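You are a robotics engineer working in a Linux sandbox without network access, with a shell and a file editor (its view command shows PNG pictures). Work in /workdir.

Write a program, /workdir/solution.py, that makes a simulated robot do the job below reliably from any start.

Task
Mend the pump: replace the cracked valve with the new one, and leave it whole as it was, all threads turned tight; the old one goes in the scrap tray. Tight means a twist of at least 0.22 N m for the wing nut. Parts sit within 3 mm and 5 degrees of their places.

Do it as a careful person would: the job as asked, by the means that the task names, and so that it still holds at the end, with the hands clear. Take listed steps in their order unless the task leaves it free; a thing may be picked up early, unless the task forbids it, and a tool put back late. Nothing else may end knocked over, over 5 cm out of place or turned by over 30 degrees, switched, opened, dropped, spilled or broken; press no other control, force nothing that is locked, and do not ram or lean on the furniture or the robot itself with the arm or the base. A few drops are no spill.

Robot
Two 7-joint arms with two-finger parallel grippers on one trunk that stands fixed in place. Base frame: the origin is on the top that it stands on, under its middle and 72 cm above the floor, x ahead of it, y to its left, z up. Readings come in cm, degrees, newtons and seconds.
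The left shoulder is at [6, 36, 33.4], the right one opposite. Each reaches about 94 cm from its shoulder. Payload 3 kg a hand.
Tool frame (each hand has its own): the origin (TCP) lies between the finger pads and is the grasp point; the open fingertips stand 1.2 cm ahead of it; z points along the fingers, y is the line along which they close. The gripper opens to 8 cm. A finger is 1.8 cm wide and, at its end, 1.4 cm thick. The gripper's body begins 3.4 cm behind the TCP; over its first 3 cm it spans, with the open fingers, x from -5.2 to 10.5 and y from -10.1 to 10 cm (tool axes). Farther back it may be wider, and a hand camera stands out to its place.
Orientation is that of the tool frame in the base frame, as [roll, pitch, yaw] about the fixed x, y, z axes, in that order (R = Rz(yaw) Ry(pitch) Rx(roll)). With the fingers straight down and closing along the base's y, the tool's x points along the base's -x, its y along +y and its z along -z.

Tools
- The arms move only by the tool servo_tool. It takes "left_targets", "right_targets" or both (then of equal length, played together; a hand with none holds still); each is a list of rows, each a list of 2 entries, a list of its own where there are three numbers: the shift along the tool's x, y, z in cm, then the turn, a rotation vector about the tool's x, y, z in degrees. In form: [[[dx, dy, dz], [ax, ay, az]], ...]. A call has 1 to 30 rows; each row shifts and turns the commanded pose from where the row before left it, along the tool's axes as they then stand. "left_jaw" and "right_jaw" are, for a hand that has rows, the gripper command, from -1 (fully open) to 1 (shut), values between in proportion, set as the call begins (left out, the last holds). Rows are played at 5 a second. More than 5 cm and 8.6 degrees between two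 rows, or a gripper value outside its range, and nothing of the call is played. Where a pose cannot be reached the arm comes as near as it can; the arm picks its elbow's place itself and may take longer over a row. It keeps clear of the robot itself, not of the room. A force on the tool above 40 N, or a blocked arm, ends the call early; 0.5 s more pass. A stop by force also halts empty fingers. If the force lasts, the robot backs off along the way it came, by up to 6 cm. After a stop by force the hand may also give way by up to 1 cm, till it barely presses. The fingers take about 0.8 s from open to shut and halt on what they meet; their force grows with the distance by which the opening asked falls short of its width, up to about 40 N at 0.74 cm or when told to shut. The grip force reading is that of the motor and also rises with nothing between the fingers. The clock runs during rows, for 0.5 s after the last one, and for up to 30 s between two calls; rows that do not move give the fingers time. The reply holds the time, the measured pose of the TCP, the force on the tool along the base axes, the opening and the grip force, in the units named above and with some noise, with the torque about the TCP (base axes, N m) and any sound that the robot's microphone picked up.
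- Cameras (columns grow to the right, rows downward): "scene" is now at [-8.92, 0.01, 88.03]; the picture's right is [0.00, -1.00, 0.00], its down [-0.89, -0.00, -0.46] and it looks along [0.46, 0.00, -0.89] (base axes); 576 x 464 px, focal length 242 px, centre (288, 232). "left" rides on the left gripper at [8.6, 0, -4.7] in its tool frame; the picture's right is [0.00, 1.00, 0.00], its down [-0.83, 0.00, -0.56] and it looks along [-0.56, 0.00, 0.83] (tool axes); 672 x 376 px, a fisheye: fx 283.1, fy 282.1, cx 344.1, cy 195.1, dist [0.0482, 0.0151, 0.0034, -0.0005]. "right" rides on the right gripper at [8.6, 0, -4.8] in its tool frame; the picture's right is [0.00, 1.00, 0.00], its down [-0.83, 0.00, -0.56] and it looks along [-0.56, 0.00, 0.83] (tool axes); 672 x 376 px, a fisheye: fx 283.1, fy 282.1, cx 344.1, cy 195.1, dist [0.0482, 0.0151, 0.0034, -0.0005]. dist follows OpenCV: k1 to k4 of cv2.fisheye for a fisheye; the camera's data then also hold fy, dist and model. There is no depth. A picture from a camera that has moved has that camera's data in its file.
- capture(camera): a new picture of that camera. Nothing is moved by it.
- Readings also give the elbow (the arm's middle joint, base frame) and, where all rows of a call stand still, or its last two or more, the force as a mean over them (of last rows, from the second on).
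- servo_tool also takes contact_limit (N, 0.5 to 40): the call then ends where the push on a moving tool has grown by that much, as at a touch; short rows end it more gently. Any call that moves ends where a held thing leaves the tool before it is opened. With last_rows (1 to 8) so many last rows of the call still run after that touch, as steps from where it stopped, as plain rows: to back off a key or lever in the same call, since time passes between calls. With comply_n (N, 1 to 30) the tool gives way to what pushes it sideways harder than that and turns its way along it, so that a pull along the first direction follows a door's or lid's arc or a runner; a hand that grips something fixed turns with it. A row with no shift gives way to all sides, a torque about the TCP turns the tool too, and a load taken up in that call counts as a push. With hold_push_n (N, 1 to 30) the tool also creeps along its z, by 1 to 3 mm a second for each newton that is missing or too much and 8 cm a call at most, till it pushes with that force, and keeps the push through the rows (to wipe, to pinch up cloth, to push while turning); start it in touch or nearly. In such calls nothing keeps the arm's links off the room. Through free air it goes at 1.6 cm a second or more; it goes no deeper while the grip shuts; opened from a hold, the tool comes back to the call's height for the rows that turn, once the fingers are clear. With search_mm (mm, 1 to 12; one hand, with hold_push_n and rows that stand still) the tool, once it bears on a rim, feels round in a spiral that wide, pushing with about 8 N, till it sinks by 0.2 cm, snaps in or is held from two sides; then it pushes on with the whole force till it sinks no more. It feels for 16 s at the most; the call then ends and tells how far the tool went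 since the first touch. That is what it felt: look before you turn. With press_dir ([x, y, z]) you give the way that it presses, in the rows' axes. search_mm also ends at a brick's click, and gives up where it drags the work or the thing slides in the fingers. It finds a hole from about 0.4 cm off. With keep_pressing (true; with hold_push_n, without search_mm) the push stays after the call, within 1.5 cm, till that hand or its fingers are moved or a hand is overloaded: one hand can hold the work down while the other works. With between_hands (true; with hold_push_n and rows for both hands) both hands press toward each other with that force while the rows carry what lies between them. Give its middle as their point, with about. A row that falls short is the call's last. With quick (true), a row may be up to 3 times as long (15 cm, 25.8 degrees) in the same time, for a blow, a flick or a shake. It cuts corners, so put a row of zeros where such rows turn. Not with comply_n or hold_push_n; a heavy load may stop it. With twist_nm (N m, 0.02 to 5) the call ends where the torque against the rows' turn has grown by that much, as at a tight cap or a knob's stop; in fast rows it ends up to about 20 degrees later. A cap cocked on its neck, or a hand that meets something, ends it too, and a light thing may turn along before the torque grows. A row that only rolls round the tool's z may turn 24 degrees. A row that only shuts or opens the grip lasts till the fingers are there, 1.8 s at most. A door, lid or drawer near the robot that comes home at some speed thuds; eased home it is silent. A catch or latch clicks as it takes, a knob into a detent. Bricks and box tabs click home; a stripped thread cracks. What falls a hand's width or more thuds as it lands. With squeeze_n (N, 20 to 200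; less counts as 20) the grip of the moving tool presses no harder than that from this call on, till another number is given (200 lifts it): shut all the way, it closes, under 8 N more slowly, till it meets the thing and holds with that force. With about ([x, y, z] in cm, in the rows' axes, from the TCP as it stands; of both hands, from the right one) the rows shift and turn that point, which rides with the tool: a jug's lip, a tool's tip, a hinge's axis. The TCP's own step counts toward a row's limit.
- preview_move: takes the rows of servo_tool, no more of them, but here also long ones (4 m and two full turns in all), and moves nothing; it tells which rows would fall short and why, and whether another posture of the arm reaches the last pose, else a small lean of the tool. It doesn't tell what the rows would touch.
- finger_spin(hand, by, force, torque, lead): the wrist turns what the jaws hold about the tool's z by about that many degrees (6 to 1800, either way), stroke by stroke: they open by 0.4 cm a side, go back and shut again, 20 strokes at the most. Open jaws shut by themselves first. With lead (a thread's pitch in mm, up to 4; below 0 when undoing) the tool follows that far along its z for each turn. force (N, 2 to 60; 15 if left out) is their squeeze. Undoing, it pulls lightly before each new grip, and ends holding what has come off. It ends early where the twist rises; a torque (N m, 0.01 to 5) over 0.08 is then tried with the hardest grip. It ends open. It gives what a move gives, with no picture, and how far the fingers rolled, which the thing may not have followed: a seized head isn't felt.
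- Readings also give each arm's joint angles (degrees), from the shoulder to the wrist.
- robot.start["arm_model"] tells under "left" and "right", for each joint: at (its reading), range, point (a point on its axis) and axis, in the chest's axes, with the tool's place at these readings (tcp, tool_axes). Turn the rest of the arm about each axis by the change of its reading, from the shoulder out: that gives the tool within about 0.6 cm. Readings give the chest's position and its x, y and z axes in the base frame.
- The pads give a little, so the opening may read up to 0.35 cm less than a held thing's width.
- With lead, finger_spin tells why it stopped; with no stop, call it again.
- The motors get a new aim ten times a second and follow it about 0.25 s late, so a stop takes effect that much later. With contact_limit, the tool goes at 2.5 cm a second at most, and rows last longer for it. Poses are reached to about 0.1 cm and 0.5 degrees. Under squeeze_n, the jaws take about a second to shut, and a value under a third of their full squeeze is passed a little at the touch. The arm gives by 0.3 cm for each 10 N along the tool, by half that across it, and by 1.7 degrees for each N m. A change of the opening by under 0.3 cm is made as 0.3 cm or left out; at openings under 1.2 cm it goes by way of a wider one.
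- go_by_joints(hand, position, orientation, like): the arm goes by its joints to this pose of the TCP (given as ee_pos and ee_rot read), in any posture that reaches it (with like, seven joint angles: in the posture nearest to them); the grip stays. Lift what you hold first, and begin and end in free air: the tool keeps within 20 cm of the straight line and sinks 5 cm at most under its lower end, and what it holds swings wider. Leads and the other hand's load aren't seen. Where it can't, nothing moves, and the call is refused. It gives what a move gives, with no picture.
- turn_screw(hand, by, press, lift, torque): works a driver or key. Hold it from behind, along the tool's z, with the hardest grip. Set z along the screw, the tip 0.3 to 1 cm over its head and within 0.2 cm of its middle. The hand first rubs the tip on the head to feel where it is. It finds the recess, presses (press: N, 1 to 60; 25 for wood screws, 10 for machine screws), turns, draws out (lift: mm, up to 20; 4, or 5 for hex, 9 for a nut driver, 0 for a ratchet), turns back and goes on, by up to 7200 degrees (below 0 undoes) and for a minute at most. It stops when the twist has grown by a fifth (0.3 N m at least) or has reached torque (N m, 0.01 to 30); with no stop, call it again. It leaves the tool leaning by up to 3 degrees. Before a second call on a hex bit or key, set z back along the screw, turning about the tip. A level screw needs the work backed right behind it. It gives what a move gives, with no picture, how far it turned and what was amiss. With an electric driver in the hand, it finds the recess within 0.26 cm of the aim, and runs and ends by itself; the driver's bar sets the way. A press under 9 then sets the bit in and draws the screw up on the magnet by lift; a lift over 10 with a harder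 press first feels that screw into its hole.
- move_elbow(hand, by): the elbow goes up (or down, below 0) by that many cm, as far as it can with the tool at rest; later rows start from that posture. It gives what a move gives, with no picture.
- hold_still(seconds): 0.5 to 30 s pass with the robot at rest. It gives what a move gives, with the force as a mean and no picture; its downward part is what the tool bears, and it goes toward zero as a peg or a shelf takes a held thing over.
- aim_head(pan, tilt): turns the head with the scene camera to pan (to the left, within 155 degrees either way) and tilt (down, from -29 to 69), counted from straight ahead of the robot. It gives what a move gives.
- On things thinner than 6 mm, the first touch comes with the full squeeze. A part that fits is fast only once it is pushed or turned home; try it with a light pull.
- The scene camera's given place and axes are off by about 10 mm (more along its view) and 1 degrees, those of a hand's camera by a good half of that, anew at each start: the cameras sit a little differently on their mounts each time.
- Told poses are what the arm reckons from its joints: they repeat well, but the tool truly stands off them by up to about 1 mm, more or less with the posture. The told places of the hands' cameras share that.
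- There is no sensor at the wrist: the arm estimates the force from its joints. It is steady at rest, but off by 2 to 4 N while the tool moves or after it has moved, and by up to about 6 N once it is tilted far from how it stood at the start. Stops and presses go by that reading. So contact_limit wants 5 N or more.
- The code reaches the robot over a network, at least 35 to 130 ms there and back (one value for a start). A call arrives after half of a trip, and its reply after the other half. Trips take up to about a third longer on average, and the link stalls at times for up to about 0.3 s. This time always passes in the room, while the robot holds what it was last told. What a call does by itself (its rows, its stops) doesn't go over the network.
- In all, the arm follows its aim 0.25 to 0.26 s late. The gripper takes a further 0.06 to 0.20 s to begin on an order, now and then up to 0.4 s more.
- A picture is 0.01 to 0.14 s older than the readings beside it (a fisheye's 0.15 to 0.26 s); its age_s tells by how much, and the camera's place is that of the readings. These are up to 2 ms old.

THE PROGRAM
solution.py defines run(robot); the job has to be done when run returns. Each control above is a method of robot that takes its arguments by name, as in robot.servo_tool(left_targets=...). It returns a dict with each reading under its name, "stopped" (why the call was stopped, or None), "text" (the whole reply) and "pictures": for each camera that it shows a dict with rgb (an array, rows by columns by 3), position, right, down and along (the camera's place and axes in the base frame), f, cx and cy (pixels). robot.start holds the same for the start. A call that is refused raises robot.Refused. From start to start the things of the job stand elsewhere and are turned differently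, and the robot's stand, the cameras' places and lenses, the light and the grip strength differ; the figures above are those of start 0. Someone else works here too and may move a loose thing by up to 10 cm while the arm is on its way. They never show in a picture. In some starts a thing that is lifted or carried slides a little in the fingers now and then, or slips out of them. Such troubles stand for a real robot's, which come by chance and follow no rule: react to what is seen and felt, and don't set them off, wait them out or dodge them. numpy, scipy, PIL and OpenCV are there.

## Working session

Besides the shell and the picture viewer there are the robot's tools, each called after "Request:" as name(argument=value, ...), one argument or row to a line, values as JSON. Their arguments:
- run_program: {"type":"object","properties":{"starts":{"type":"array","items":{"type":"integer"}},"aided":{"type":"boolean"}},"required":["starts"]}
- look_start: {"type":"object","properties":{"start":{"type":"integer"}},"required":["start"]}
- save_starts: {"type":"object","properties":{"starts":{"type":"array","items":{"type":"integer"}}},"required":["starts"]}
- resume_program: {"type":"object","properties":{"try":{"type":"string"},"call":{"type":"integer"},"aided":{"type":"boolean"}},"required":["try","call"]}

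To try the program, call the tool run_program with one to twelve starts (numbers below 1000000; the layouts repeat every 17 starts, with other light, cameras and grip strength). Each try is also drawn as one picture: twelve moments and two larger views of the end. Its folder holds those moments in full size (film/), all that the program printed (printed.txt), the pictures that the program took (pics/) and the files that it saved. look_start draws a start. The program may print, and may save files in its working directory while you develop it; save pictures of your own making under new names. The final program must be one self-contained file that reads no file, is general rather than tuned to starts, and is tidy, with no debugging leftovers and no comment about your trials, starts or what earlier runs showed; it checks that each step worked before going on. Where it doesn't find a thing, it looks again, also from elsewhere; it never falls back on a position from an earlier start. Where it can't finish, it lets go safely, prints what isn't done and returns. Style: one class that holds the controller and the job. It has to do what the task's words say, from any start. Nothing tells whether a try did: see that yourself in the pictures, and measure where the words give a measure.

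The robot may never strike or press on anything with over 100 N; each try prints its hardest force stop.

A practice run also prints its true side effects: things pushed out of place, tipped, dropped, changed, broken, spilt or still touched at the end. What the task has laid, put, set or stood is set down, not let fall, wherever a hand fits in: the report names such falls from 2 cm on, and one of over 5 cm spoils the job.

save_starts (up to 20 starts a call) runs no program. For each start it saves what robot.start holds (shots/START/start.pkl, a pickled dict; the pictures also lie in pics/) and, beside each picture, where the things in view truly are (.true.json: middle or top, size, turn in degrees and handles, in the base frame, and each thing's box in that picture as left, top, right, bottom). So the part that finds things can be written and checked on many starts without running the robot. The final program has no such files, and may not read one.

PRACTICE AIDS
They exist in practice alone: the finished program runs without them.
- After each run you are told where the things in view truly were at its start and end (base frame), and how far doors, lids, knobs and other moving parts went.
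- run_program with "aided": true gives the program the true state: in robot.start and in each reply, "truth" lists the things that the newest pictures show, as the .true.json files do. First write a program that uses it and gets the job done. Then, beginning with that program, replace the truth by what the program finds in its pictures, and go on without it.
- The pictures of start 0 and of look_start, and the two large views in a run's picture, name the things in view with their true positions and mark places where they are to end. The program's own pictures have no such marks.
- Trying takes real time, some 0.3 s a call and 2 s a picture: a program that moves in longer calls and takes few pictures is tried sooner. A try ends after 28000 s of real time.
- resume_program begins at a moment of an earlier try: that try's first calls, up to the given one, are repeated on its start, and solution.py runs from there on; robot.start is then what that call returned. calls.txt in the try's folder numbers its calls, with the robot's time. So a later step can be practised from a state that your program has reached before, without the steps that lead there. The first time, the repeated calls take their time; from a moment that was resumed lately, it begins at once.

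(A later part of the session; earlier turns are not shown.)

```bash
cd /workdir; cat src/c_arm.py; sed -n 1,330p src/d_job.py
```

```text
# -------------------------------------------------------------------------------------------- arm

SHOULDER, LEFT_SHOULDER = np.array([6.0, -36.0, 0.0]), np.array([6.0, 36.0, 0.0])
LINKS = ((0, 33.4, 0), (0, 0, -90), (0, 31.6, 90), (8.25, 0, 90), (-8.25, 38.4, -90), (0, 0, 90), (8.8, 0, 90))
JOINT_SIGN, JOINT_ZERO = np.array([1, 1, 1, -1, 1, -1, 1]), np.array([0, 0, 0, 0, 0, 180, 45])
FLANGE = pose(z=20.7, rz=135)
MIRROR = np.diag([1.0, -1.0, 1.0, 1.0])
# The arm's hull as rows of balls: link (8 is the hand), first centre, last centre, radius, number
HULL = (
    (0, (0, 0, 3), (0, 0, 12), 6.6, 3), (0, (-9, -3, 3), (-9, 3, 3), 6.4, 2), (0, (-5, -3, 3), (-5, 3, 3), 6.4, 2),
    (1, (0, 0, -19), (0, 0, -13), 5.6, 2), (1, (0, -1.8, -9.7), (0, -7.4, 0), 5.6, 4),
    (1, (0, -3, 0), (0, -1, -5), 5.6, 2), (2, (0, 0, 7.4), (0, -13, 0), 5.6, 5), (2, (0, 0, 3), (0, -5, 1), 5.6, 2),
    (2, (0, -16, 0), (0, -19, 0), 5.6, 2), (3, (0, 0, -10), (8.25, 5.6, 0), 5.6, 5),
    (3, (8.25, 2, 0), (4, 1, -5), 5.6, 2), (4, (0, 0, 5.6), (-8.25, 10, 0), 5.6, 5), (4, (0, 0, 2), (-4, 5, 1), 5.6, 2),
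    (5, (0, 0, -26), (0, 0, -22), 5.6, 2), (5, (0, 3, -18), (0, 3, -18), 5.4, 1),
    (5, (0, 6.5, -14), (0, 9, -5), 3.8, 4), (5, (0, 5.5, 0), (0, 8, 0), 5.2, 2), (6, (0, 0, 0), (8.8, 0, 0), 5.1, 4),
    (6, (8.8, 3.9, 0), (8.8, 3.9, 0), 4.8, 1), (7, (0, 0, 4), (0, 0, 7.5), 4.6, 2),
    (7, (3.3, 3.3, 8.3), (5.5, 5.5, 8.5), 2.5, 2), (8, (0, -7.7, -5.9), (0, 7.7, -5.9), 2.7, 9),
    (8, (0, -7.5, -8.2), (0, 7.5, -8.2), 3.1, 7), (8, (-3.9, 0, -5.5), (-3.9, 0, -7), 2.4, 2),
    (8, (9.2, 0, -5.8), (9.2, 0, -5.8), 2.3, 1), (8, (3.5, 0, -8.7), (7, 0, -6.9), 1.0, 4))
BALL_LINK = np.concatenate([[link] * count for link, *_, count in HULL])
BALL_CENTRE = np.concatenate([np.linspace(first, last, count) for _, first, last, _, count in HULL])
BALL_RADIUS = np.concatenate([[radius] * count for *_, radius, count in HULL])
BALL_CORNERS = unit(np.array([v for v in block(*[(-1, 0, 1)] * 3) if v.any()]))
MAST = [drum(5, 0, 6.5), drum(4, 6, 9), block((-9.5, 7.6), (-2.6, 2.6), (8.3, 11.3)),
        apply(pose(-1, 0, 11, ry=-11.5), drum(1.8, 0, 66, sides=12))]


def sided(hand, frame):
    """A pose as it is for the right hand, or mirrored for the left one."""
    return frame if hand == 'right' else MIRROR @ frame @ MIRROR


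def link_frames(joints):
    """The frames of the right arm's foot, seven links and tool, for any array of joint readings."""
    angles = np.radians(np.asarray(joints, float) * JOINT_SIGN + JOINT_ZERO)
    frames = [np.broadcast_to(pose(*SHOULDER), (*angles.shape[:-1], 4, 4))]
    for (across, along, bend), angle in zip(LINKS, np.moveaxis(angles, -1, 0)):
        turn = np.zeros_like(frames[0]) + np.eye(4)
        turn[..., 0, 0] = turn[..., 1, 1] = np.cos(angle)
        turn[..., 0, 1], turn[..., 1, 0], turn[..., 2, 3] = -np.sin(angle), np.sin(angle), along
        frames.append(frames[-1] @ pose(x=across, rx=bend) @ turn)
    return np.stack([*frames, frames[-1] @ FLANGE], -3)


def ball_centres(frames):
    return apply(frames[..., BALL_LINK, :, :], BALL_CENTRE[:, None])[..., 0, :]


def tips_height(hand):
    """The height of the lowest corner of the fingertips."""
    return apply(hand, [(-0.95, 0, 1.2), (0.95, 0, 1.2)])[:, 2].min()


def body_height(hand):
    """The height of the lowest point of the hand's body."""
    return (apply(hand, BALL_CENTRE)[:, 2] - BALL_RADIUS)[BALL_LINK == 8].min()


def follow(joints, targets, limits, rounds):
    """The joints with which each arm reaches its target by the least motion, and whether it does."""
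    for _ in range(rounds):
        frames = link_frames(joints)
        tool, axes = frames[:, 8], frames[:, 1:8, :3, 2] * JOINT_SIGN[:, None]
        slopes = np.concatenate([np.cross(axes, tool[:, None, :3, 3] - frames[:, 1:8, :3, 3]) / 20, axes], 2)
        turn = Rotation.from_matrix(targets[:, :3, :3] @ np.swapaxes(tool[:, :3, :3], 1, 2))
        error = np.c_[(targets - tool)[:, :3, 3] / 20, turn.as_rotvec()]
        damped = np.swapaxes(slopes, 1, 2) @ slopes + 1e-3 * np.eye(6)
        step = (slopes @ np.linalg.solve(damped, error[..., None]))[..., 0]
        step *= 0.4 / np.abs(step).max(1, keepdims=True).clip(0.4)
        joints = (joints + np.degrees(step)).clip(limits[:, 0] + 3, limits[:, 1] - 3)
    return joints, np.linalg.norm(error, axis=1) < 0.01


def heading(frame):
    """The yaw that hand_at would have been given for this pose of the hand."""
    return bearing(frame[:3, 1]) - 90


def rough_posture(frame):
    """Joints near those that reach this pose with the elbow up."""
    toward = bearing(apply(frame, (0, 0, -20)) - SHOULDER)
    return [toward, 15, 0, 135, 0, 30, (toward - heading(frame) + 225) % 360 - 225]


def wrist_strain(frame):
    """A cost that grows as the last joint would near an end of its range in this pose."""
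    return ((rough_posture(frame)[6] + 45) / 125) ** 4


def straight(start, end, step=4.0, turn=8.0):
    """The poses of a straight move, one for each row."""
    spin = twist(inv(start) @ end)[3:]
    count = max(np.linalg.norm((end - start)[:3, 3]) / step, np.linalg.norm(spin) / turn, 1)
    return [pose(*part * (end - start)[:3, 3]) @ start @ pose(0, 0, 0, *part * spin)
            for part in np.linspace(0, 1, int(np.ceil(count)) + 1)[1:]]


def descent(goal, height):
    return [up(goal, rest) for rest in np.linspace(height, 0, int(height / 4) + 2)]


def run_in(goal):
    """The hand's poses as it comes to a grip along its fingers."""
    return [goal @ pose(z=-rest) for rest in (6, 3, 0)]


def stroke(frame, grip, turn, step):
    """The hand's poses as it turns a thing clockwise."""
    return [frame @ pose(rz=-angle) @ grip for angle in range(0, turn + 1, step)]


def orbit(hand, turns):
    """The hand's poses as the shut fingertips circle a nut's hub; turn 0 lies toward the hand's yaw."""
    angles = np.linspace(0, 2 * np.pi, 361)
    rim = np.c_[np.cos(angles), np.sin(angles)]
    path = np.sign(rim.round(6)) * (0.9, 1.4) + 1.25 * rim
    run = np.r_[0, np.cumsum(np.linalg.norm(np.diff(path, axis=0), axis=1))]
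    points = np.transpose([np.interp(np.mod(turns, 1), run / run[-1], side) for side in (*path.T, 0 * run)])
    return [pose(*shift) @ hand for shift in apply(pose(rz=heading(hand)), points)]


def swing_over(start, end, turn, height, bulge, ledge=None):
    """The poses of a move round the shoulder: up to a height, across with a bulge ahead, and down.
    The hand's yaw changes by turn on the way across; its lean is reckoned from the shoulder.
    With a ledge, it keeps as low as the lower end except for that far from the higher one."""
    def numbers(frame, yaw):
        x, y, z = frame[:3, 3] - SHOULDER
        outward = pose(rz=bearing((x, y)))
        lean = twist(inv(outward) @ frame @ inv(hand_at((0, 0, 0), yaw)) @ outward)[3:]
        return np.r_[np.hypot(x, y), np.arctan2(y, x), z, yaw, lean]

    first, last = numbers(start, heading(start)), numbers(end, heading(start) + turn)
    first[2], last[2] = max(first[2], height), max(last[2], height)
    length = np.linalg.norm((last - first)[:3] * (1, max(first[0], last[0]), 1)) + 2 * bulge
    path = [start]
    for part in np.linspace(0, 1, int(max(length / 4, (abs(turn) + np.linalg.norm((last - first)[4:])) / 8)) + 2):
        radius, angle, z, yaw, *lean = first + part * (last - first)
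        if ledge:
            from_high_end = level_gap(start, end) * (part if first[2] > last[2] else 1 - part)
            z = np.interp(from_high_end, (ledge, ledge + 6), np.sort((first[2], last[2]))[::-1])
        outward = np.degrees(angle)
        frame = pose(*SHOULDER, rz=outward) @ pose(radius, 0, z, *lean) @ hand_at((0, 0, 0), yaw - outward)
        path += straight(path[-1], pose(x=bulge * np.sin(np.pi * part)) @ frame, 4.9, 8.5)
    return path[1:] + straight(path[-1], end)


def skin(corners, spacing):
    """Points all over the surface of a convex thing."""
    points = []
    for triangle in corners[ConvexHull(corners).simplices]:
        count = int(np.linalg.norm(triangle - triangle[[1, 2, 0]], axis=1).max() / spacing) + 1
        shares = np.array([(i, j, count - i - j) for i in range(count + 1) for j in range(count + 1 - i)])
        points.append(shares @ triangle / count)
    points = np.concatenate(points)
    return points[np.unique((points / (0.6 * spacing)).round(), axis=0, return_index=True)[1]]


MAST_SURFACE = cKDTree(np.concatenate([skin(corners, 1.0) for corners in MAST]))

# -------------------------------------------------------------------------------------------- job

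# seat: its pose in the pump; entry, clear: how far above that it first touches, and is free to travel;
# height, yaws, pitches: where and how the hand takes it; opening, width: of the jaws before and on it;
# aside: where the arm would like to put it meanwhile
Part = namedtuple('Part', 'seat entry clear height yaws pitches opening width aside')
VALVE = Part(pose(z=5.0), 0.85, 17.0, 2.35, range(0, 360, 6), (0,), 3.8, 2.5, (28, -5))
NUT = Part(None, 0.75, 4.0, 1.5, (0, 180, 15, 165, 195, 345), (0, -10, -20), 3.2, 1.6, (34, 2))
PARTS = {
    'plunger': Part(pose(z=9.9), 10.0, 12.5, 14.9, (0, 180), (0, -12, 12), 4.5, 1.75, (42, -30)),
    'near nut': NUT._replace(seat=pose(-ROD_X, 0, 19.62)),
    'far nut': NUT._replace(seat=pose(ROD_X, 0, 19.62)),
    'barrel': Part(pose(z=5.4), 2.35, 17.0, 12.9, (42, 138, 222, 318), (0,), 8.0, 6.1, (41, -9)),
    'old valve': VALVE,
    'new valve': VALVE,
}
# rests: the tilts, and the spins about its own axis, with which a fallen part can lie;
# waists: up to each tilt, the points at which it can be taken in a makeshift grip; opening: of the jaws over the table
Loose = namedtuple('Loose', 'rests waists opening')
COLLAR, SPOUT, FOOT = (0, 0, 12.9), (0, 5.3, 12.2), (0, 0, 1.2)  # of the barrel
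LID = (0, 0, 9.95)  # of the plunger; it is taken by its faces
LOOSE = {
    'plunger': Loose([(85, spin) for spin in (0, 30, -30, 60, -60)],
                     {15: [], 180: [(0, 0, 12.2), LID, (0, 0, 7.8), (0, 0, 3.5)]}, 3.6),
    'nut': Loose([(90, 0), (90, 14), (90, -14), (114, 0), (180, 0)],
                 {15: [(0, 0, 1.1)], 150: [(0, 0, 1.7)], 180: [(0, 0, 0.8)]}, 5.5),
    'barrel': Loose([(70, 129), (70, -129), (87, 15), (87, -15), (87, 0), (180, 0)],
                    {15: [], 78: [COLLAR, (0, 0, 3.5)], 150: [SPOUT, (0, 0, 3.5)], 180: [FOOT]}, 8.0),
    'valve': Loose([(131, 0), (180, 0)], {15: [], 180: [(0, 0, 0.2)]}, 7.0),
}
LEANS = (-25, -15, 0, 15, 30, 45, 55, 65)  # of the hand in a makeshift grip
# beside the plunger's rod, its round handle can also be taken from far to one side
SIDE_GRIPS = [hand_at((1.6, 0, 15.15), yaw, 0, roll) for yaw in (0, 180) for roll in (-45, -30, 30, 45)]
NUTS = ('near nut', 'far nut')
BIG = ('plunger', 'barrel', 'board', 'foot', 'leaflet')
MODELS.update({name: MODELS['nut'] for name in NUTS})
YOKE_TOP, NUT_TURNS = 18.9, 6.03
WING_PLAY = 24  # how far the pads slide round a nut's hub before they meet its wings
FLOORS = {'board': ((9.46, 5.46), 1.74), 'tray': ((5.6, 4.6), 0.4)}  # half sizes and heights
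# how far a fit may shift and turn a thing from where it is expected
ON_TABLE, LYING = (1, 1, 0.01, 0.1, 0.1, 5), (1, 1, 0.1, 4, 4, 5)
IN_SEAT, IN_HAND = (0.1, 0.1, 0.05, 0.3, 0.3, 3), (0.02, 0.05, 0.2, 1.5, 1.5, 2)
MOUNT_PLAY = (0.06, 0.06, 0.06, 0.1, 0.1, 0.1)  # how far the hand's camera may be off once it is calibrated
LEAST_SCORE, LEAST_SHARE, LEAST_ROOM = 0.2, 0.45, -0.3
# the areas of the table that are searched one by one: their middles and their half size
AREAS = {'part': (list(product((11.5, 44.5), (-31, -2, 27))), (16.5, 15, 0)),
         'tray': ([(28, 0)], (33, 40, 0)), 'leaflet': ([(28, 25)], (33, 45, 0))}
FEET = ((6, -36), (-2, -36), (6, 36), (-2, 36))
TRIES = 5


def kind(name):
    return name.split()[-1]


@lru_cache
def grips_for(name, pitches=None, rolls=(0,)):
    """The poses of the tool in a part's frame from which it can be taken, and what each one's lean costs."""
    part = PARTS[name]
    ways = [(yaw, pitch, roll) for pitch in pitches or part.pitches for roll in rolls for yaw in part.yaws]
    return [hand_at((0, 0, part.height), *way) for way in ways], [0.06 * np.hypot(*way[1:]) for way in ways]


def tipping(place, hand):
    """The hand's poses as it tips the fallen barrel over its rim: from its head onto its back, or from its back onto
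    its foot; and the barrel's pose after that. The hand turns along only till the dead point is passed; then the
    barrel swings between the pads."""
    if tilt_of(place) > 150:
        axis, rim, turn, dead = -place[:3, 0], apply(place, (0, -3.08, 14.5)), 92, 30
    else:
        axis, rim, turn, dead = unit(np.cross(place[:3, 2], (0, 0, 1))), apply(place, (0, 0, 0.15)) * (1, 1, 0), 87, 62
    arm = hand[:3, 3] - rim
    return [nudged(hand, np.r_[apply(pose(0, 0, 0, *angle * axis), arm) - arm, min(angle, dead) * axis])
            for angle in np.linspace(0, turn, 13)[1:]], pose(*rim, *turn * axis) @ pose(*-rim) @ place


class PumpMender:
    """Moves the robot, keeps track of where things are, and does the job step by step."""

    def __init__(self, robot):
        self.robot = robot
        self.state = dict(robot.start)
        self.hand, self.other_hand = 'right', 'left'
        self.limits = np.array(robot.start['arm_model']['right']['range'])
        self.mounts = {'scene': np.eye(4), 'right': np.eye(4)}  # how each camera sits off its told place
        self.table_tints = {}
        self.skins = {name: np.concatenate([skin(part.corners, 0.7) for part in model])
                      for name, model in MODELS.items()}
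        self.skins['tray'] = self.skins['tray'][(np.abs(self.skins['tray'][:, :2]) > (5.5, 4.5)).any(1)]
        self.places = {}  # the pose of each thing that is known to rest somewhere
        self.released = {}  # where each part left the fingers, till it has been seen again
        self.parked = []  # which part was put aside where; a new place is preferred the next time
        self.upset = set()  # the parts that may have fallen over
        self.slipped = set()  # the parts that fell and have not been taken again
        self.fitted = ['board', 'foot', 'old valve', 'barrel', *NUTS, 'plunger']
        self.seat_grips = {'nut': grips_for('far nut')[0][:2]}  # the grips with which parts go into the pump
        self.held = None
        self.grip = None  # the tool's pose in the frame of what it holds
        self.held_width = 0.0
        self.bare = None  # spots on the table with nothing near them
        self.wall = np.inf  # how far ahead the table ends
        self.trail = [self.tool]  # the way by which the hand came

    # ------------------------------------------------------------------------------------- moving

    @property
    def tool(self):
        frame = pose(*self.state[f'{self.hand}_ee_pos'])
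        frame[:3, :3] = Rotation.from_euler('xyz', self.state[f'{self.hand}_ee_rot'], degrees=True).as_matrix()
        return sided(self.hand, frame)

    @property
    def joints(self):
        return np.array(self.state[f'{self.hand}_joint angles'], float)

    @property
    def other_joints(self):
        return np.array(self.state[f'{self.other_hand}_joint angles'], float)

    @property
    def width(self):
        return self.state[f'{self.hand}_grip_width']

    def call(self, control, **arguments):
        """Uses one of the robot's controls; gives the reason if it was stopped, and notices a lost load."""
        reply = getattr(self.robot, control)(**arguments)
        self.state.update(reply)
        stopped = reply.get('stopped')
        if self.held and (self.width < self.held_width / 2 or 'left the tool' in str(stopped)):
            self.upset.add(self.held)
            self.slipped.add(self.held)
            raise RuntimeError(f'the {self.release()} slipped out of the fingers')
        return stopped

    def release(self):
        """Notes that the held part is no longer held; gives its name."""
        name, self.held = self.held, None
        self.released[name] = self.tool @ inv(self.grip)
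        return name

    def rows(self, poses):
        return [twist(sided(self.hand, inv(before) @ after)).reshape(2, 3).tolist()
                for before, after in zip([self.tool, *poses], poses)]

    def play(self, poses, opening=None, **options):
        """Takes the tool through the poses, and the jaws to an opening; gives the reason if it was stopped."""
        rows, stopped = self.rows(poses), None
        if opening is not None:
            options[f'{self.hand}_jaw'] = 1 - min(opening, 8.0) / 4
        while rows and not stopped:
            stopped = self.call('servo_tool', **{f'{self.hand}_targets': rows[:30]}, **options)
            rows = rows[30:]
        return stopped

    def move(self, target, step=4.0, **options):
        """A straight move that has to arrive."""
        self.travel(straight(self.tool, target, step), **options)

    def travel(self, poses, **options):
        stopped = self.play(poses, **options)
        distance, angle = apart(self.tool, poses[-1])
        if stopped or distance > 1.0 or angle > 4.0:
            raise RuntimeError(f'the hand did not get where it should ({stopped or "out of reach"})')

    def settle(self, target, within=0.15):
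        """Comes to a pose in free air, till the fingertips or the foot of their load are so near their place."""
        foot = inv(self.grip) if self.held else np.eye(4)
        for _ in range(8):
            miss = (self.tool @ foot - target @ foot)[:3, 3]
            if np.linalg.norm(miss * (1, 1, 0.3)) < within and apart(self.tool, target)[1] < 4 * within + 0.4:
                return
            self.move(target, 2.0)

    def rise(self, height):
        self.move(up(self.tool, height), 2.0)

    def set_jaws(self, opening):
        if abs(opening - self.width) > 0.2:
            self.play([self.tool], opening)

    def go_by_joints(self, hand, frame, joints):
        frame = sided(hand, frame)
        angles = Rotation.from_matrix(frame[:3, :3]).as_euler('xyz', degrees=True)
        if self.call('go_by_joints', hand=hand, position=frame[:3, 3].tolist(), orientation=angles.tolist(),
                     like=[float(angle) for angle in joints]):
            raise RuntimeError(f'the {hand} arm was stopped')

    def raise_elbow(self):
        """Brings the elbow back over the line from shoulder to wrist, bit by bit, with the tool at rest."""
        tool = self.tool[None]
        goal = follow(np.array([rough_posture(self.tool)]), tool, self.limits, 25)[0][0]
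        goal[6] = self.joints[6] + wrap(goal[6] - self.joints[6])
        for steps_left in range(round(np.abs(goal - self.joints).max() / 15), 0, -1):
            joints, there = follow(self.joints[None] + (goal - self.joints) / steps_left, tool, self.limits, 8)
            if not there[0] or self.room(joints, self.width, ())[0] < 0.5:
                return
            with suppress(self.robot.Refused):
                self.go_by_joints(self.hand, tool[0], joints[0])

    def park_other_arm(self):
        """Draws the idle arm in and raises it; the left one, which is near the pump, turns its slim side to that."""
        turn = -bearing(self.seat('far nut')[:3, 3] - LEFT_SHOULDER) - 10 if self.other_hand == 'left' else 0
        for joints in ((0, -50, 0, 140, 0, 90, 0), (turn, -35, 0, 55, 0, 60, 0)):
            self.go_by_joints(self.other_hand, link_frames(joints)[8], joints)

    def change_hands(self):
        """Draws the working arm aside and lets the other one take over. The left arm is the mirror image of
        the right one, so while it works, all poses are kept mirrored."""
        if self.tool[2, 3] < 70:
            spots = [[hand_at((36, -26, z), yaw)] for z in (42, 48) for yaw in range(0, 360, 45)]
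            self.reach(spots, [0] * len(spots), self.width)
        self.hand, self.other_hand = self.other_hand, self.hand
        for poses in (self.places, self.released):
            poses.update({name: sided('left', frame) @ pose(rz=180) for name, frame in poses.items()})
        self.bare = self.bare * (1, -1, 1)
        self.trail = [self.tool]
        self.park_other_arm()

    # ----------------------------------------------------------------------------------- planning

    def surface(self, without=()):
        return cKDTree(np.concatenate([apply(frame, self.skins[name]) for name, frame in self.places.items()
                                       if name not in without] + [np.full((1, 3), 1e3)]))

    def room(self, joints, opening, touching):
        """The room that each posture has to spare; an elbow that swings far out counts as a lack of it.
        The fingers and their load may touch the things so named; a load that is named counts as set down."""
        def to_points(tree, centres, radii):
            return (tree.query(centres, distance_upper_bound=11)[0] - radii).min(-1)

        def to_balls(mine, centres, radii):
            own = balls[:, mine]
            squares = ((own ** 2).sum(-1)[..., None] + (centres ** 2).sum(-1)[..., None, :]
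                       - 2 * own @ np.swapaxes(centres, -1, -2))
            return (np.sqrt(squares.clip(0)) - BALL_RADIUS[mine, None] - radii).min((1, 2))

        frames = link_frames(joints)
        balls = ball_centres(frames)
        outer, inner = BALL_LINK >= 3, BALL_LINK <= 2
        tips = np.array([(0, side * (opening / 2 + y), z) for side in (-1, 1) for y, z in ((0.7, 0.3), (1.3, -1.7))])
        laden = self.held and self.held not in touching
        load = apply(frames[:, 8], apply(inv(self.grip), self.skins[self.held][::12]) if laden else tips)
        other = ball_centres(MIRROR @ link_frames(self.other_joints))
        return np.min([to_points(self.surface(), balls[:, outer], BALL_RADIUS[outer] + 0.4),
                       to_points(self.surface(touching), apply(frames[:, 8], tips), 1.1),
                       to_points(self.surface(touching), load, 0.8),
                       to_points(MAST_SURFACE, load, 0.8),
                       load[..., 2].min(1) + (4 if 'table' in touching else -1),
                       to_points(MAST_SURFACE, balls[:, outer], BALL_RADIUS[outer] - 0.3),
                       (balls[:, outer, 2] - BALL_RADIUS[outer]).min(1),
                       self.wall - np.c_[balls[..., 0] + BALL_RADIUS, load[..., 0]].max(1),
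                       (75 - np.abs(joints[:, 2])) / 10,
                       to_balls(outer, other, BALL_RADIUS + 1.8),
                       to_balls(BALL_LINK >= 5, balls[:, inner], BALL_RADIUS[inner] + 1.8)], 0).clip(max=4)

    def rehearse(self, joints, routes, opening, touching=(), first_rounds=4):
        """The room at each pose of each route, from these postures on; below 0 where it is out of reach."""
        postures, reached = [], []
        for index in range(max(map(len, routes))):
            targets = np.array([route[min(index, len(route) - 1)] for route in routes])
            joints, there = follow(joints, targets, self.limits, 4 if index else first_rounds)
            postures.append(joints)
            reached.append(there)
        postures, reached = np.stack(postures, 1), np.stack(reached, 1)
        rooms = np.full(reached.shape, -9.0)
        whole = np.flatnonzero(reached.all(1))
        for some in np.array_split(whole, whole.size * reached.shape[1] // 400 + 1) if whole.size else ():
            rooms[some] = self.room(postures[some].reshape(-1, 7), opening, touching).reshape(len(some), -1)
        return rooms

    def in_reach(self, poses):
        """Asks the robot whether it can play these poses."""
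        some = poses[::-(len(poses) // 30 + 1)][::-1]
        return 'fall short' not in self.robot.preview_move(**{f'{self.hand}_targets': self.rows(some)})['text']

    def way_to(self, target, room_there):
        """The roomiest short way to a pose, a low one with a load, or None; it may be as narrow as its ends are.
        If there is none from here, the hand first goes part of the way back by which it came."""
        least = min(0.1, room_there, self.room(self.joints[None], self.width, ())[0]) - 0.1
        back = straight(self.tool, self.trail[-1]) + self.trail[:len(self.trail) // 3:-1]
        for lead in ([self.tool], back):
            turn = wrap(heading(target) - heading(lead[-1]))
            ends = lead[-1][2, 3], target[2, 3]
            shapes = [*product((min(ends), *np.arange(max(ends), 52, 7)), (0, 10, 20)),
                      *product((min(ends),), (0, 10), (8, 14, 20) if self.held else ())]
            ways = [lead + swing_over(lead[-1], target, turn, *shape)
                    for turn in (turn, turn - np.copysign(360, turn)) if abs(turn) < 330 for shape in shapes]
            rooms = self.rehearse(np.tile(self.joints, (len(ways), 1)), ways, self.width)
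            costs = [((4 - room[:len(way)]) ** 2).sum() + len(way) + 4 * bool(self.held) * np.mean(way, 0)[2, 3]
                     for room, way in zip(rooms, ways)]
            for index in [index for index in np.argsort(costs) if rooms[index].min() >= least][:4]:
                if self.in_reach(ways[index]):
                    return ways[index]
        return None

    def rooms_along(self, routes, opening, touching):
        """The least room along each route, for an arm that begins it with the elbow up."""
        joints = np.array([rough_posture(route[0]) for route in routes])
        return self.rehearse(joints, routes, opening, touching, 25).min(1)

    def approach(self, routes, costs, opening, touching=()):
        """Takes the hand to the first pose of the best route that is clear all along; gives its index, or None."""
        def room_from_here(route):
            return self.rehearse(self.joints[None], [route], opening, touching).min()

        rooms, starts = self.rooms_along(routes, opening, touching), np.array([route[0] for route in routes])
        costs = np.add(costs, list(map(wrist_strain, starts))) - rooms.clip(max=2.5) - 30 * rooms.clip(max=0.3)
        costs[rooms < LEAST_ROOM] = np.inf
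        for _ in range(min(14, np.isfinite(costs).sum())):
            index = np.argmin(costs)
            costs += np.linalg.norm((starts - starts[index])[:, :3, 3], axis=1) < 10  # next, rather try elsewhere
            costs[index] = np.inf
            way = self.way_to(starts[index], rooms[index])
            if not way:
                continue
            self.trail = [self.tool]
            self.travel(way, opening=None if self.held else opening)
            self.trail = way
            if abs(self.joints[2]) > 25 or room_from_here(routes[index]) < min(rooms[index], 1.2) - 0.2:
                self.raise_elbow()
            if room_from_here(routes[index]) >= LEAST_ROOM and self.in_reach(routes[index]):
                return index
        return None

    def reach(self, routes, costs, opening, touching=()):
        """Like approach, where the job cannot go on otherwise."""
        index = self.approach(routes, costs, opening, touching)
        if index is None:
            raise RuntimeError('the arm has no clear way there')
```

```bash
cd /workdir; sed -n 330,720p src/d_job.py
```

```text
            raise RuntimeError('the arm has no clear way there')
        return index

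    # ------------------------------------------------------------------------------------- seeing

    def look(self, camera='right'):
        """A new picture, with what of the robot may be in it."""
        if camera == 'right':
            self.call('hold_still', seconds=0.5)
        self.call('capture', camera=camera)
        lens = self.state['pictures'][camera]
        told = pose(*lens['position'])
        told[:3, :3] = Rotation.from_matrix(np.transpose([lens['right'], lens['down'], lens['along']])).as_matrix()
        last = 5 if camera == 'right' else 8
        robot = [*MAST, *(apply(self.tool @ pose(rz=side) @ pose(y=self.width / 2), part.corners)
                          for side in (0, 180) for part in MODELS['finger'])]
        for frames in (link_frames(self.joints), MIRROR @ link_frames(self.other_joints)):
            robot += [centre + radius * BALL_CORNERS
                      for centre, radius, link in zip(ball_centres(frames), BALL_RADIUS, BALL_LINK) if 0 < link <= last]
        image = cv2.GaussianBlur(lens['rgb'].astype(np.float32), (0, 0), 0.6)
        view = self.screened(View(lens, told @ self.mounts[camera], image, None, robot, None))
        if camera not in self.table_tints:
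            cells, seen = in_sight(view, lattice((20, 28, 0), 1) + (22, -10, 0))
            self.table_tints[camera] = np.median(tints(image[cells][seen]), 0)
        return view._replace(colours=colour_chances(image, self.table_tints[camera], 25 if camera == 'right' else 7))

    def screened(self, view, without=(), before=None):
        """The view with the robot and the known things marked as hiding what is behind them:
        all but those named, and only what is nearer than the pose before, if that is given."""
        things = dict(self.places, **({self.held: self.tool @ inv(self.grip)} if self.held else {}))
        clouds = view.robot + [apply(frame, part.corners) for name, frame in things.items() if name not in without
                               for part in MODELS[name]]
        eye = view.camera[:3, 3]
        limit = np.inf if before is None else np.linalg.norm(before[:3, 3] - eye)
        near = [cloud for cloud in clouds if np.linalg.norm(cloud.mean(0) - eye) < limit]
        return view._replace(hidden=shadow_mask(view.lens, view.camera, near))

    def pump_model(self):
        return [part for name in self.fitted if name in BIG
                for part in placed(MODELS[name], PARTS[name].seat if name in PARTS else np.eye(4))]

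    def seat(self, name):
        return self.places['foot'] @ PARTS[name].seat

    def place_pump(self, frame):
        """Notes where the pump is, and with it the parts that are in it."""
        change = frame @ inv(self.places['foot']) if 'foot' in self.places else None
        for name in self.fitted:
            seat = PARTS[name].seat if name in PARTS else np.eye(4)
            self.places[name] = frame @ seat if change is None else change @ self.places[name]

    def sight_pump(self, view):
        """Corrects the pump's place for the posture that the arm has now."""
        foot = self.places['foot']
        frame, _, share = fit(self.pump_model(), foot, [self.screened(view, self.fitted, foot)],
                              (0.05, 0.05, 0.001, 0.01, 0.01, 0.1), reaches=(4, 3, 2, 2))
        if share > LEAST_SHARE:
            self.place_pump(frame)

    def sight_load(self, view):
        """Checks how the held part sits in the fingers: it may have slid down, and a big one may have swung too."""
        view = self.screened(view, [self.held, *self.places], self.tool @ inv(self.grip))
        view = view._replace(camera=inv(self.tool) @ view.camera)
        model = placed(MODELS[self.held], inv(self.grip))
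        guesses = [pose(*-slide * self.tool[2, :3]) for slide in (0, 0.25, 0.5, 0.75, 1.0)]
        if self.held in BIG:
            swung = [slid @ pose(ry=swing, rz=turn)
                     for slid, swing, turn in product(guesses[::2], range(-35, 36, 7), (0, -8, 8))]
            guesses.append(locate(model, swung, (0, 0, 0), 0.2, [(0, 7, 0), (0, 0, 8)], view, IN_HAND, 4).frame)
        shares = [fit(model, guess, [view], IN_HAND, MOUNT_PLAY)[2] for guess in guesses]
        best = np.argmax(shares) if max(shares) > max(shares[0] + 0.1, 0.4 if self.held == 'barrel' else 0.6) else 0
        self.grip = self.grip @ inv(fit(model, guesses[best], [view], IN_HAND)[0])

    def sight_seat(self, name, view):
        """Looks whether a part is on its seat in the pump, and notes its pose if so."""
        self.sight_pump(view)
        seat = self.seat(name)
        view = self.screened(view, [name, *self.fitted], seat)
        heights, yaws, turn = (0,), (0,), 0 if kind(name) == 'valve' else 3
        if name in NUTS:
            known = bearing((inv(seat) @ self.places.get(name, seat))[:3, 0])
            heights, yaws, turn = (0, YOKE_TOP - seat[2, 3]), known + np.arange(-90, 90, 10), 10
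        found = max((locate(MODELS[name], [up(seat, height) @ pose(rz=yaw) for yaw in yaws], (0.15, 0.15, 0), 0.15,
                            [(0, 0, turn)], view, IN_SEAT) for height in heights), key=merit)
        if found.score < LEAST_SCORE or found.share < LEAST_SHARE:
            return False
        frame = faced(name, view, found.frame)
        if name in NUTS:  # its rod leaves it little play
            frame[:2, 3] = frame[:2, 3].clip(seat[:2, 3] - 0.1, seat[:2, 3] + 0.1)
        self.places[name] = frame
        return True

    def resting(self, name, turn, spot):
        """The pose of a thing that is turned so, with its middle over a spot and its lowest point on it."""
        points = apply(turn, self.skins[name])
        return pose(*np.subtract(spot, (*points.mean(0)[:2], points[:, 2].min()))) @ turn

    def floor(self, point):
        """The height of what is under a point: the pump's board, the tray's floor or the table."""
        under = [height for name, (size, height) in FLOORS.items()
                 if name in self.places and (np.abs(apply(inv(self.places[name]), point)[:2]) < size).all()]
        return max(under, default=0.0)

    def seek(self, name, view, spot, spans):
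        """The best fit of a thing that rests near a spot in any way that it can; its frame is at its middle."""
        middle = pose(*self.skins[name].mean(0))
        yaws = {'barrel': range(0, 360, 12), 'leaflet': range(30, 151, 8)}.get(name, range(0, 180, 12))
        rests = [[pose(rz=yaw) for yaw in ((0,) if kind(name) == 'valve' else yaws)]]
        rests += [[pose(rz=yaw) @ pose(rx=tilt) @ pose(rz=spin) for yaw in range(0, 360, 15)]
                  for tilt, spin in (LOOSE[kind(name)].rests if name in self.upset else ())]
        model, step = placed(MODELS[name], inv(middle)), {'leaflet': 1.5, 'nut': 0.3}.get(kind(name), 0.5)
        return max((locate(model, [self.resting(name, turn, spot) @ middle for turn in turns], spans, step,
                           [(0, 0, 12)], view, LYING if name in self.upset else ON_TABLE, 6 if turns is rests[0] else 3)
                    for turns in rests), key=merit)

    def sight(self, name, view, last=None, span=0.0):
        """Looks for a thing on the table, anywhere or within a span of its last pose, and notes its pose if found."""
        middle = self.skins[name].mean(0)
        spots, spans = ([apply(last, middle)], (span, span, 0)) if span else AREAS.get(name, AREAS['part'])
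        level = self.floor(spots[0]) if span and name in PARTS else 0.0
        view = self.screened(view, [name, *(FLOORS if name in self.upset else ['tray'])],
                             last if 0 < span < 5 else None)
        found = max((self.seek(name, view, (*spot[:2], level), spans) for spot in spots), key=merit)
        ray = view.camera[:3, 3] - found.frame[:3, 3]
        for height in [height for _, height in FLOORS.values()] + [0.0] if name in PARTS else ():
            spot = found.frame[:3, 3] + ray * (height - level) / ray[2]
            if self.floor(spot) == height:
                found = found if height == level else self.seek(name, view, (*spot[:2], height), (1, 1, 0))
                level = height
                break
        frame = found.frame @ pose(*-middle)
        around = apply(frame, self.skins[name])
        around = around[around[:, 2] < around[:, 2].min() + 0.3] * (1, 1, 0)
        cells, seen = in_sight(view, around + 3 * unit(around - found.frame[:3, 3] * (1, 1, 0)))
        on_table = span or level or name in BIG or (view.colours['table'][cells][seen] > 0.5).sum() > 0.4 * seen.sum()
        at_feet = min(np.linalg.norm(frame[:2, 3] - foot) for foot in FEET) < 9
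        least_score, least_share = (0.38, 0.6) if name == 'tray' and not span else (LEAST_SCORE, LEAST_SHARE)
        if name in self.upset:
            unmoved = span and level_gap(frame, last) < 1.5 and frame[:3, 2] @ last[:3, 2] > 0.98
            least_score, least_share = (0.15, LEAST_SHARE) if unmoved else (0.25, 0.65)
        if at_feet or not on_table or found.score < least_score or found.share < least_share:
            return False
        if tilt_of(frame) < 15:
            self.upset.discard(name)
            frame = faced(name, view, pose(*frame[:2, 3], level, rz=bearing(frame[:3, 0])))
            if span and name not in ('new valve', 'barrel'):
                turn = bearing(last[:3, 0]) - bearing(frame[:3, 0])
                frame = frame @ pose(rz=turn if name == 'old valve' else 180 * round(turn / 180))
        self.places[name] = frame
        return True

    def outlooks(self, name, last):
        """Views of the table: from the hand round a pose, if one is given, and then from farther off.
        The head's camera helps, except with a fallen part, for which it is too coarse."""
        near = [] if last is None else [(*last[:2, 3], 22, heading(self.tool) + turn) for turn in (0, 120, -120)]
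        wide = [(22, -13, 32, 170), (24, 9, 32, 120), (38, -12, 32, 0), (29, -33, 32, 260), (37, 16, 32, 50)]
        if last is None:
            yield self.look('scene')
        for x, y, z, yaw in near + wide:
            spots = [[hand_at((x, y, z + higher), yaw + turn) @ pose(x=8)]
                     for higher, turn in product((0, 6, 12), (0, -25, 25))]
            if self.approach(spots, 0.5 * np.arange(9), self.width) is not None:
                yield self.look()
                if name not in self.upset:
                    yield self.look('scene')

    def find(self, name, last=None):
        """Looks for a thing from here if it was here last, and then all over the table."""
        if last is not None:
            view, has_fallen = self.look(), name in self.upset and name in self.released
            if not has_fallen and self.sight(name, view, last, 2):
                return
            self.upset.update({name} & set(PARTS))
            if self.sight(name, view, last, 13):
                return
        if not any(self.sight(name, view) for view in self.outlooks(name, last)):
            raise RuntimeError(f'cannot find the {name}')

    def trace(self, name):
        """Finds a part that has left the fingers: in its seat if it was over that, else on the table."""
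        last, seat = self.released[name], self.seat(name)
        if level_gap(last, seat) < 2.5:
            for _ in range(3):
                if level_gap(self.tool, seat) < 3 and self.sight_seat(name, self.look()):
                    self.fitted.append(name)
                    self.upset.discard(name)
                    break
                turns = np.arange(0, 360, 20)
                self.reach([[hand_at(seat[:3, 3] + (0, 0, PARTS[name].height + 4), heading(self.tool) + turn)]
                            for turn in turns], 0.05 * np.abs(np.abs(wrap(turns)) - 50), PARTS[name].opening)
            else:
                self.upset.add(name)
        if name not in self.fitted:
            self.find(name, last)
        del self.released[name]

    # ---------------------------------------------------------------------------------- surveying

    def find_pump(self):
        """Finds the pump roughly with the head's camera; gives that view."""
        for aim in (None, (0, 65), (30, 60), (-30, 60)):
            if aim:
                self.call('aim_head', pan=aim[0], tilt=aim[1])
            view = self.look('scene')
            view = view._replace(hidden=shadow_mask(view.lens, view.camera, view.robot[len(MAST):]))
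            frame, score, _ = locate(self.pump_model(), [pose(20, 0, rz=yaw) for yaw in range(0, 360, 10)],
                                     (26, 36, 0), 1.0, [(0, 0, 10)], view, ON_TABLE)
            if score > 0.3:
                self.place_pump(frame @ pose(rz=spout_turn([view], frame @ PARTS['barrel'].seat)))
                return view
        raise RuntimeError('cannot find the pump')

    def calibrate(self):
        """Looks at the pump from several sides, and so learns its exact place and how the hand's camera sits."""
        model, views, sights = self.pump_model(), [], []
        for yaw in (70, 160, 115, 90, 180):
            above = self.places['foot'][:3, 3]
            self.reach([[hand_at(above + (0, 0, 34), yaw + turn) @ pose(x=back)]
                        for back in (4, 8, 12) for turn in (0, -15, 15)], 0.5 * np.arange(9), 8.0)
            view = self.screened(self.look(), self.fitted, self.places['foot'])
            guesses = [self.places['foot'] @ pose(rz=turn) for turn in (-8, -4, 0, 4, 8)]
            frame, score, share = locate(model, guesses, (6, 6, 2.4), 0.6, [(0, 0, 4)], view, (1, 1, 1, 1, 1, 2))
            if score > 0.3 and share > 0.6:
                views.append(view)
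                sights.append(frame)
                self.place_pump(pose(*frame[:2, 3], rz=bearing(frame[:3, 0])))
            if len(views) == 3:
                break
        else:
            raise RuntimeError('cannot see the pump well enough')

        def misfit(guess):
            corners, pump, mount = block((-6, 6), (-3, 3), (2, 20)), pose(*guess[:2], rz=guess[2]), pose(*guess[3:])
            seen = np.array([view.camera @ mount @ inv(view.camera) @ frame for view, frame in zip(views, sights)])
            return np.r_[guess[3:], 6 * (apply(seen, corners) - apply(pump, corners)).ravel()]

        best = least_squares(misfit, np.r_[twist(self.places['foot'])[[0, 1, 5]], np.zeros(6)], loss='soft_l1').x
        views = [view._replace(camera=view.camera @ pose(*best[3:])) for view in views]
        best[2] += spout_turn(views, pose(*best[:2], rz=best[2]) @ PARTS['barrel'].seat)
        frame, change, share = fit(model, pose(*best[:2], rz=best[2]), views, (1, 1, 0.001, 0.01, 0.01, 2), (0.5,) * 6)
        if share < 0.6:
            raise RuntimeError('the views of the pump do not agree')
        self.mounts['right'] = self.mounts['right'] @ pose(*best[3:]) @ pose(*change)
        self.place_pump(frame)

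    def find_table(self, view):
        """Notes where the table is bare, and where it ends at the wall."""
        spots = lattice((40, 40, 0), 1) + (50, -15, 0)
        cells, seen = in_sight(self.screened(view), spots)
        top = seen & (cv2.blur(view.colours['table'], (5, 5))[cells] > 0.2)
        self.bare = spots[cKDTree(spots[~top]).query(spots)[0] > 6]
        if not len(self.bare):
            raise RuntimeError('cannot see a free place on the table')
        self.wall = np.median([self.bare[self.bare[:, 1] == y, 0].max() for y in set(self.bare[:, 1])]) + 4.5

    def survey(self):
        view = self.find_pump()
        self.find_table(view)
        rough = self.places['foot']
        self.park_other_arm()
        self.calibrate()
        exact = self.places['foot']
        seen, true = (unit(apply(inv(view.camera) @ frame, (0, 0, 12))) for frame in (rough, exact))
        turn = pose(0, 0, 0, *np.degrees(np.cross(seen, true)))
        self.mounts['scene'] = self.mounts['scene'] @ turn
        view = view._replace(camera=view.camera @ turn)
        for name in ('leaflet', 'new valve', 'tray'):
            if not self.sight(name, view):
                self.find(name)
        self.find_table(view)

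    # ----------------------------------------------------------------------------------- handling

    def stances(self, name, grip):
        """The poses in which a part in this grip can be left at the origin, the most upright first. Where the hand
        cannot lean far enough, a big part is laid down, and a small one let go at a tilt, to tip onto its foot.
        Held by its spout, the barrel cannot be stood up, as it would swing."""
        if name in BIG:
            upright = [(0, 0)] if np.hypot(*grip[:2, 3]) < 3 else []
            turns = (pose(rx=tilt) @ pose(rz=spin) for tilt, spin in upright + LOOSE[name].rests)
        else:
            axis = unit(np.cross(grip[:3, 2], (0, 0, -1)))
            turns = (pose(0, 0, 0, *angle * axis) for angle in range(0, 181, 5))
        for turn in turns:
            stance = self.resting(name, turn, (0, 0, 0))
            lift = max(0.4 - body_height(stance @ grip), -tips_height(stance @ grip), 0)
            if lift < 1.2 and tilt_of(stance @ grip) > 100:
                yield up(stance, lift)

    def holds(self, name, place, margin=1.2):
        """The routes by which the hand can take a part that rests like this, and their costs. A lying part is best
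        taken from the side of its top, so that it can then be stood up. The barrel is too heavy for that in most
        grips: its routes go on to tip it, if it lands with this margin, or else it is carried as it lies."""
        routes, costs, tilt, others = [], [], tilt_of(place), self.surface([name])
        if tilt < 15:
            wanted = self.seat_grips.get(kind(name), [])
            grips, leans = grips_for(name, (0, -20, 20, -30, 30, 40, 50), (0,) if name in NUTS else (0, -10, 10))
            askew = SIDE_GRIPS if name == 'plunger' else []
            routes = [run_in(place @ grip) for grip in wanted + grips + askew]
            costs = [0] * len(wanted) + [7 + lean for lean in leans] + [14] * len(askew)
        waists = next(points for limit, points in LOOSE[kind(name)].waists.items() if tilt <= limit)
        turns = (0, 180) if name in BIG and tilt < 165 else range(0, 360, 15)
        for waist, turn, pitch in product(waists, turns, LEANS + (-8, 8) * (name == 'plunger')):
            across, short = (90, 2.0) if waist == LID else (0, 0.4)
            hand = hand_at(apply(place, waist), bearing(place[:3, 2]) + turn + across, pitch) @ pose(z=-short)
            hand = up(hand, max(self.floor(hand[:3, 3]) - tips_height(hand), 0))
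            grip = inv(place) @ hand
            if waist == SPOUT or waist == FOOT and abs(grip[0, 1]) > 0.98:
                arc, end = tipping(place, hand)
                if others.query(apply(end, self.skins[name]))[0].min() >= margin:
                    routes.append(run_in(hand) + arc)
                    costs.append(0.05 * (360 - tilt_of(hand) - tilt_of(arc[-1])))
            if name != 'barrel' or waist in (COLLAR, SPOUT) or abs(pitch) <= 15:
                stance = next(self.stances(name, grip), place)
                routes.append(run_in(hand))
                costs.append(12 + 0.3 * tilt_of(stance) + 10 * abs(grip[2, 1]) + 0.03 * abs(pitch))
        return routes, costs

    def take(self, name, goal, back=(0, 0, 1)):
        """Comes to a part from above or from that side, shuts the fingers on it and makes sure that they hold it."""
        back, opening = np.array(back), self.width
        start = pose(*back * (back @ (self.tool - goal)[:3, 3])) @ goal
        self.settle(start)
        self.move(pose(*back * 3) @ goal, 2.0)
        stopped = self.play(straight(self.tool, goal, 1.0), contact_limit=12)
        if close(self.tool, goal, 0.4 if stopped else 1.0, 4):
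            self.play([self.tool], opening=0)
            if abs(self.width - PARTS[name].width) < 0.5 or name not in self.fitted and self.width > 0.2:
                return inv(self.places[name]) @ self.tool @ pose(y=(inv(self.tool) @ goal)[1, 3])
        self.set_jaws(opening)
        self.move(start, 2.0)
        self.upset.update({name} - set(self.fitted))
        raise RuntimeError(f'the fingers missed the {name}')

    def hold(self, name, grip):
        self.held, self.grip, self.held_width = name, grip, self.width
        self.slipped.discard(name)
        del self.places[name]

    def let_go(self, way):
        """Opens the fingers and draws the hand back."""
        self.release()
        self.set_jaws(self.width + 1.8)
        self.move(self.tool @ pose(z=-way), 2.0)

    def tip(self, poses):
        """Tips the held barrel, and lets go. Where that stands it up, the hand bears down on it from a
        third of the way on, so that its rim does not slide."""
        rising = poses[-1][2, 3] > self.tool[2, 3] + 1
        poses = [part for ends in zip([self.tool, *poses], poses) for part in straight(*ends, 0.7, 4)]
        plain = len(poses) // 3 if rising else len(poses)
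        if not self.play(poses[:plain]):
            self.play(poses[plain:], hold_push_n=6, press_dir=(-self.tool[2, :3]).tolist())
        self.let_go(6.0)

    def pick(self, name):
        """Takes a part off the table, wherever it is by now. If the right hand has no way to it even after a second
        look, it takes a tall part that stands in the way instead, or else leaves the part to the left hand."""
        stuck = 0
        for _ in range(TRIES):
            if stuck == 2:
                is_low = name not in BIG or name in self.upset
                for other in sorted({'barrel', 'plunger'} - {name, *self.fitted, *self.upset}):
                    if is_low and level_gap(self.places[other], self.places[name]) < 17:
                        return self.pick(other)
                self.change_hands()
            routes, costs = self.holds(name, self.places[name])
            index = self.approach(routes, costs, LOOSE[kind(name)].opening, [name, 'table'])
            if self.hand == 'right':
                self.find(name, self.places[name])
            elif index is None:
                break
            if index is None:
                stuck += 1
                continue
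            near = [route for route, cost in zip(*self.holds(name, self.places[name]))
                    if abs(cost - costs[index]) < 2 and close(route[0], self.tool, 1.0, 10)]
            if near:
                _, _, goal, *onward = min(near, key=lambda route: apart(route[0], self.tool)[1])
                self.hold(name, self.take(name, goal, -goal[:3, 2]))
                if onward:
                    self.tip(onward)
                else:
                    self.rise(3.0)
                return
        raise RuntimeError(f'the hand cannot get at the {name}')

    def set_down(self, target):
        """Lowers the held part onto a pose that it is over, till it touches."""
        if tilt_of(target) > 5:
            self.upset.add(self.held)
```

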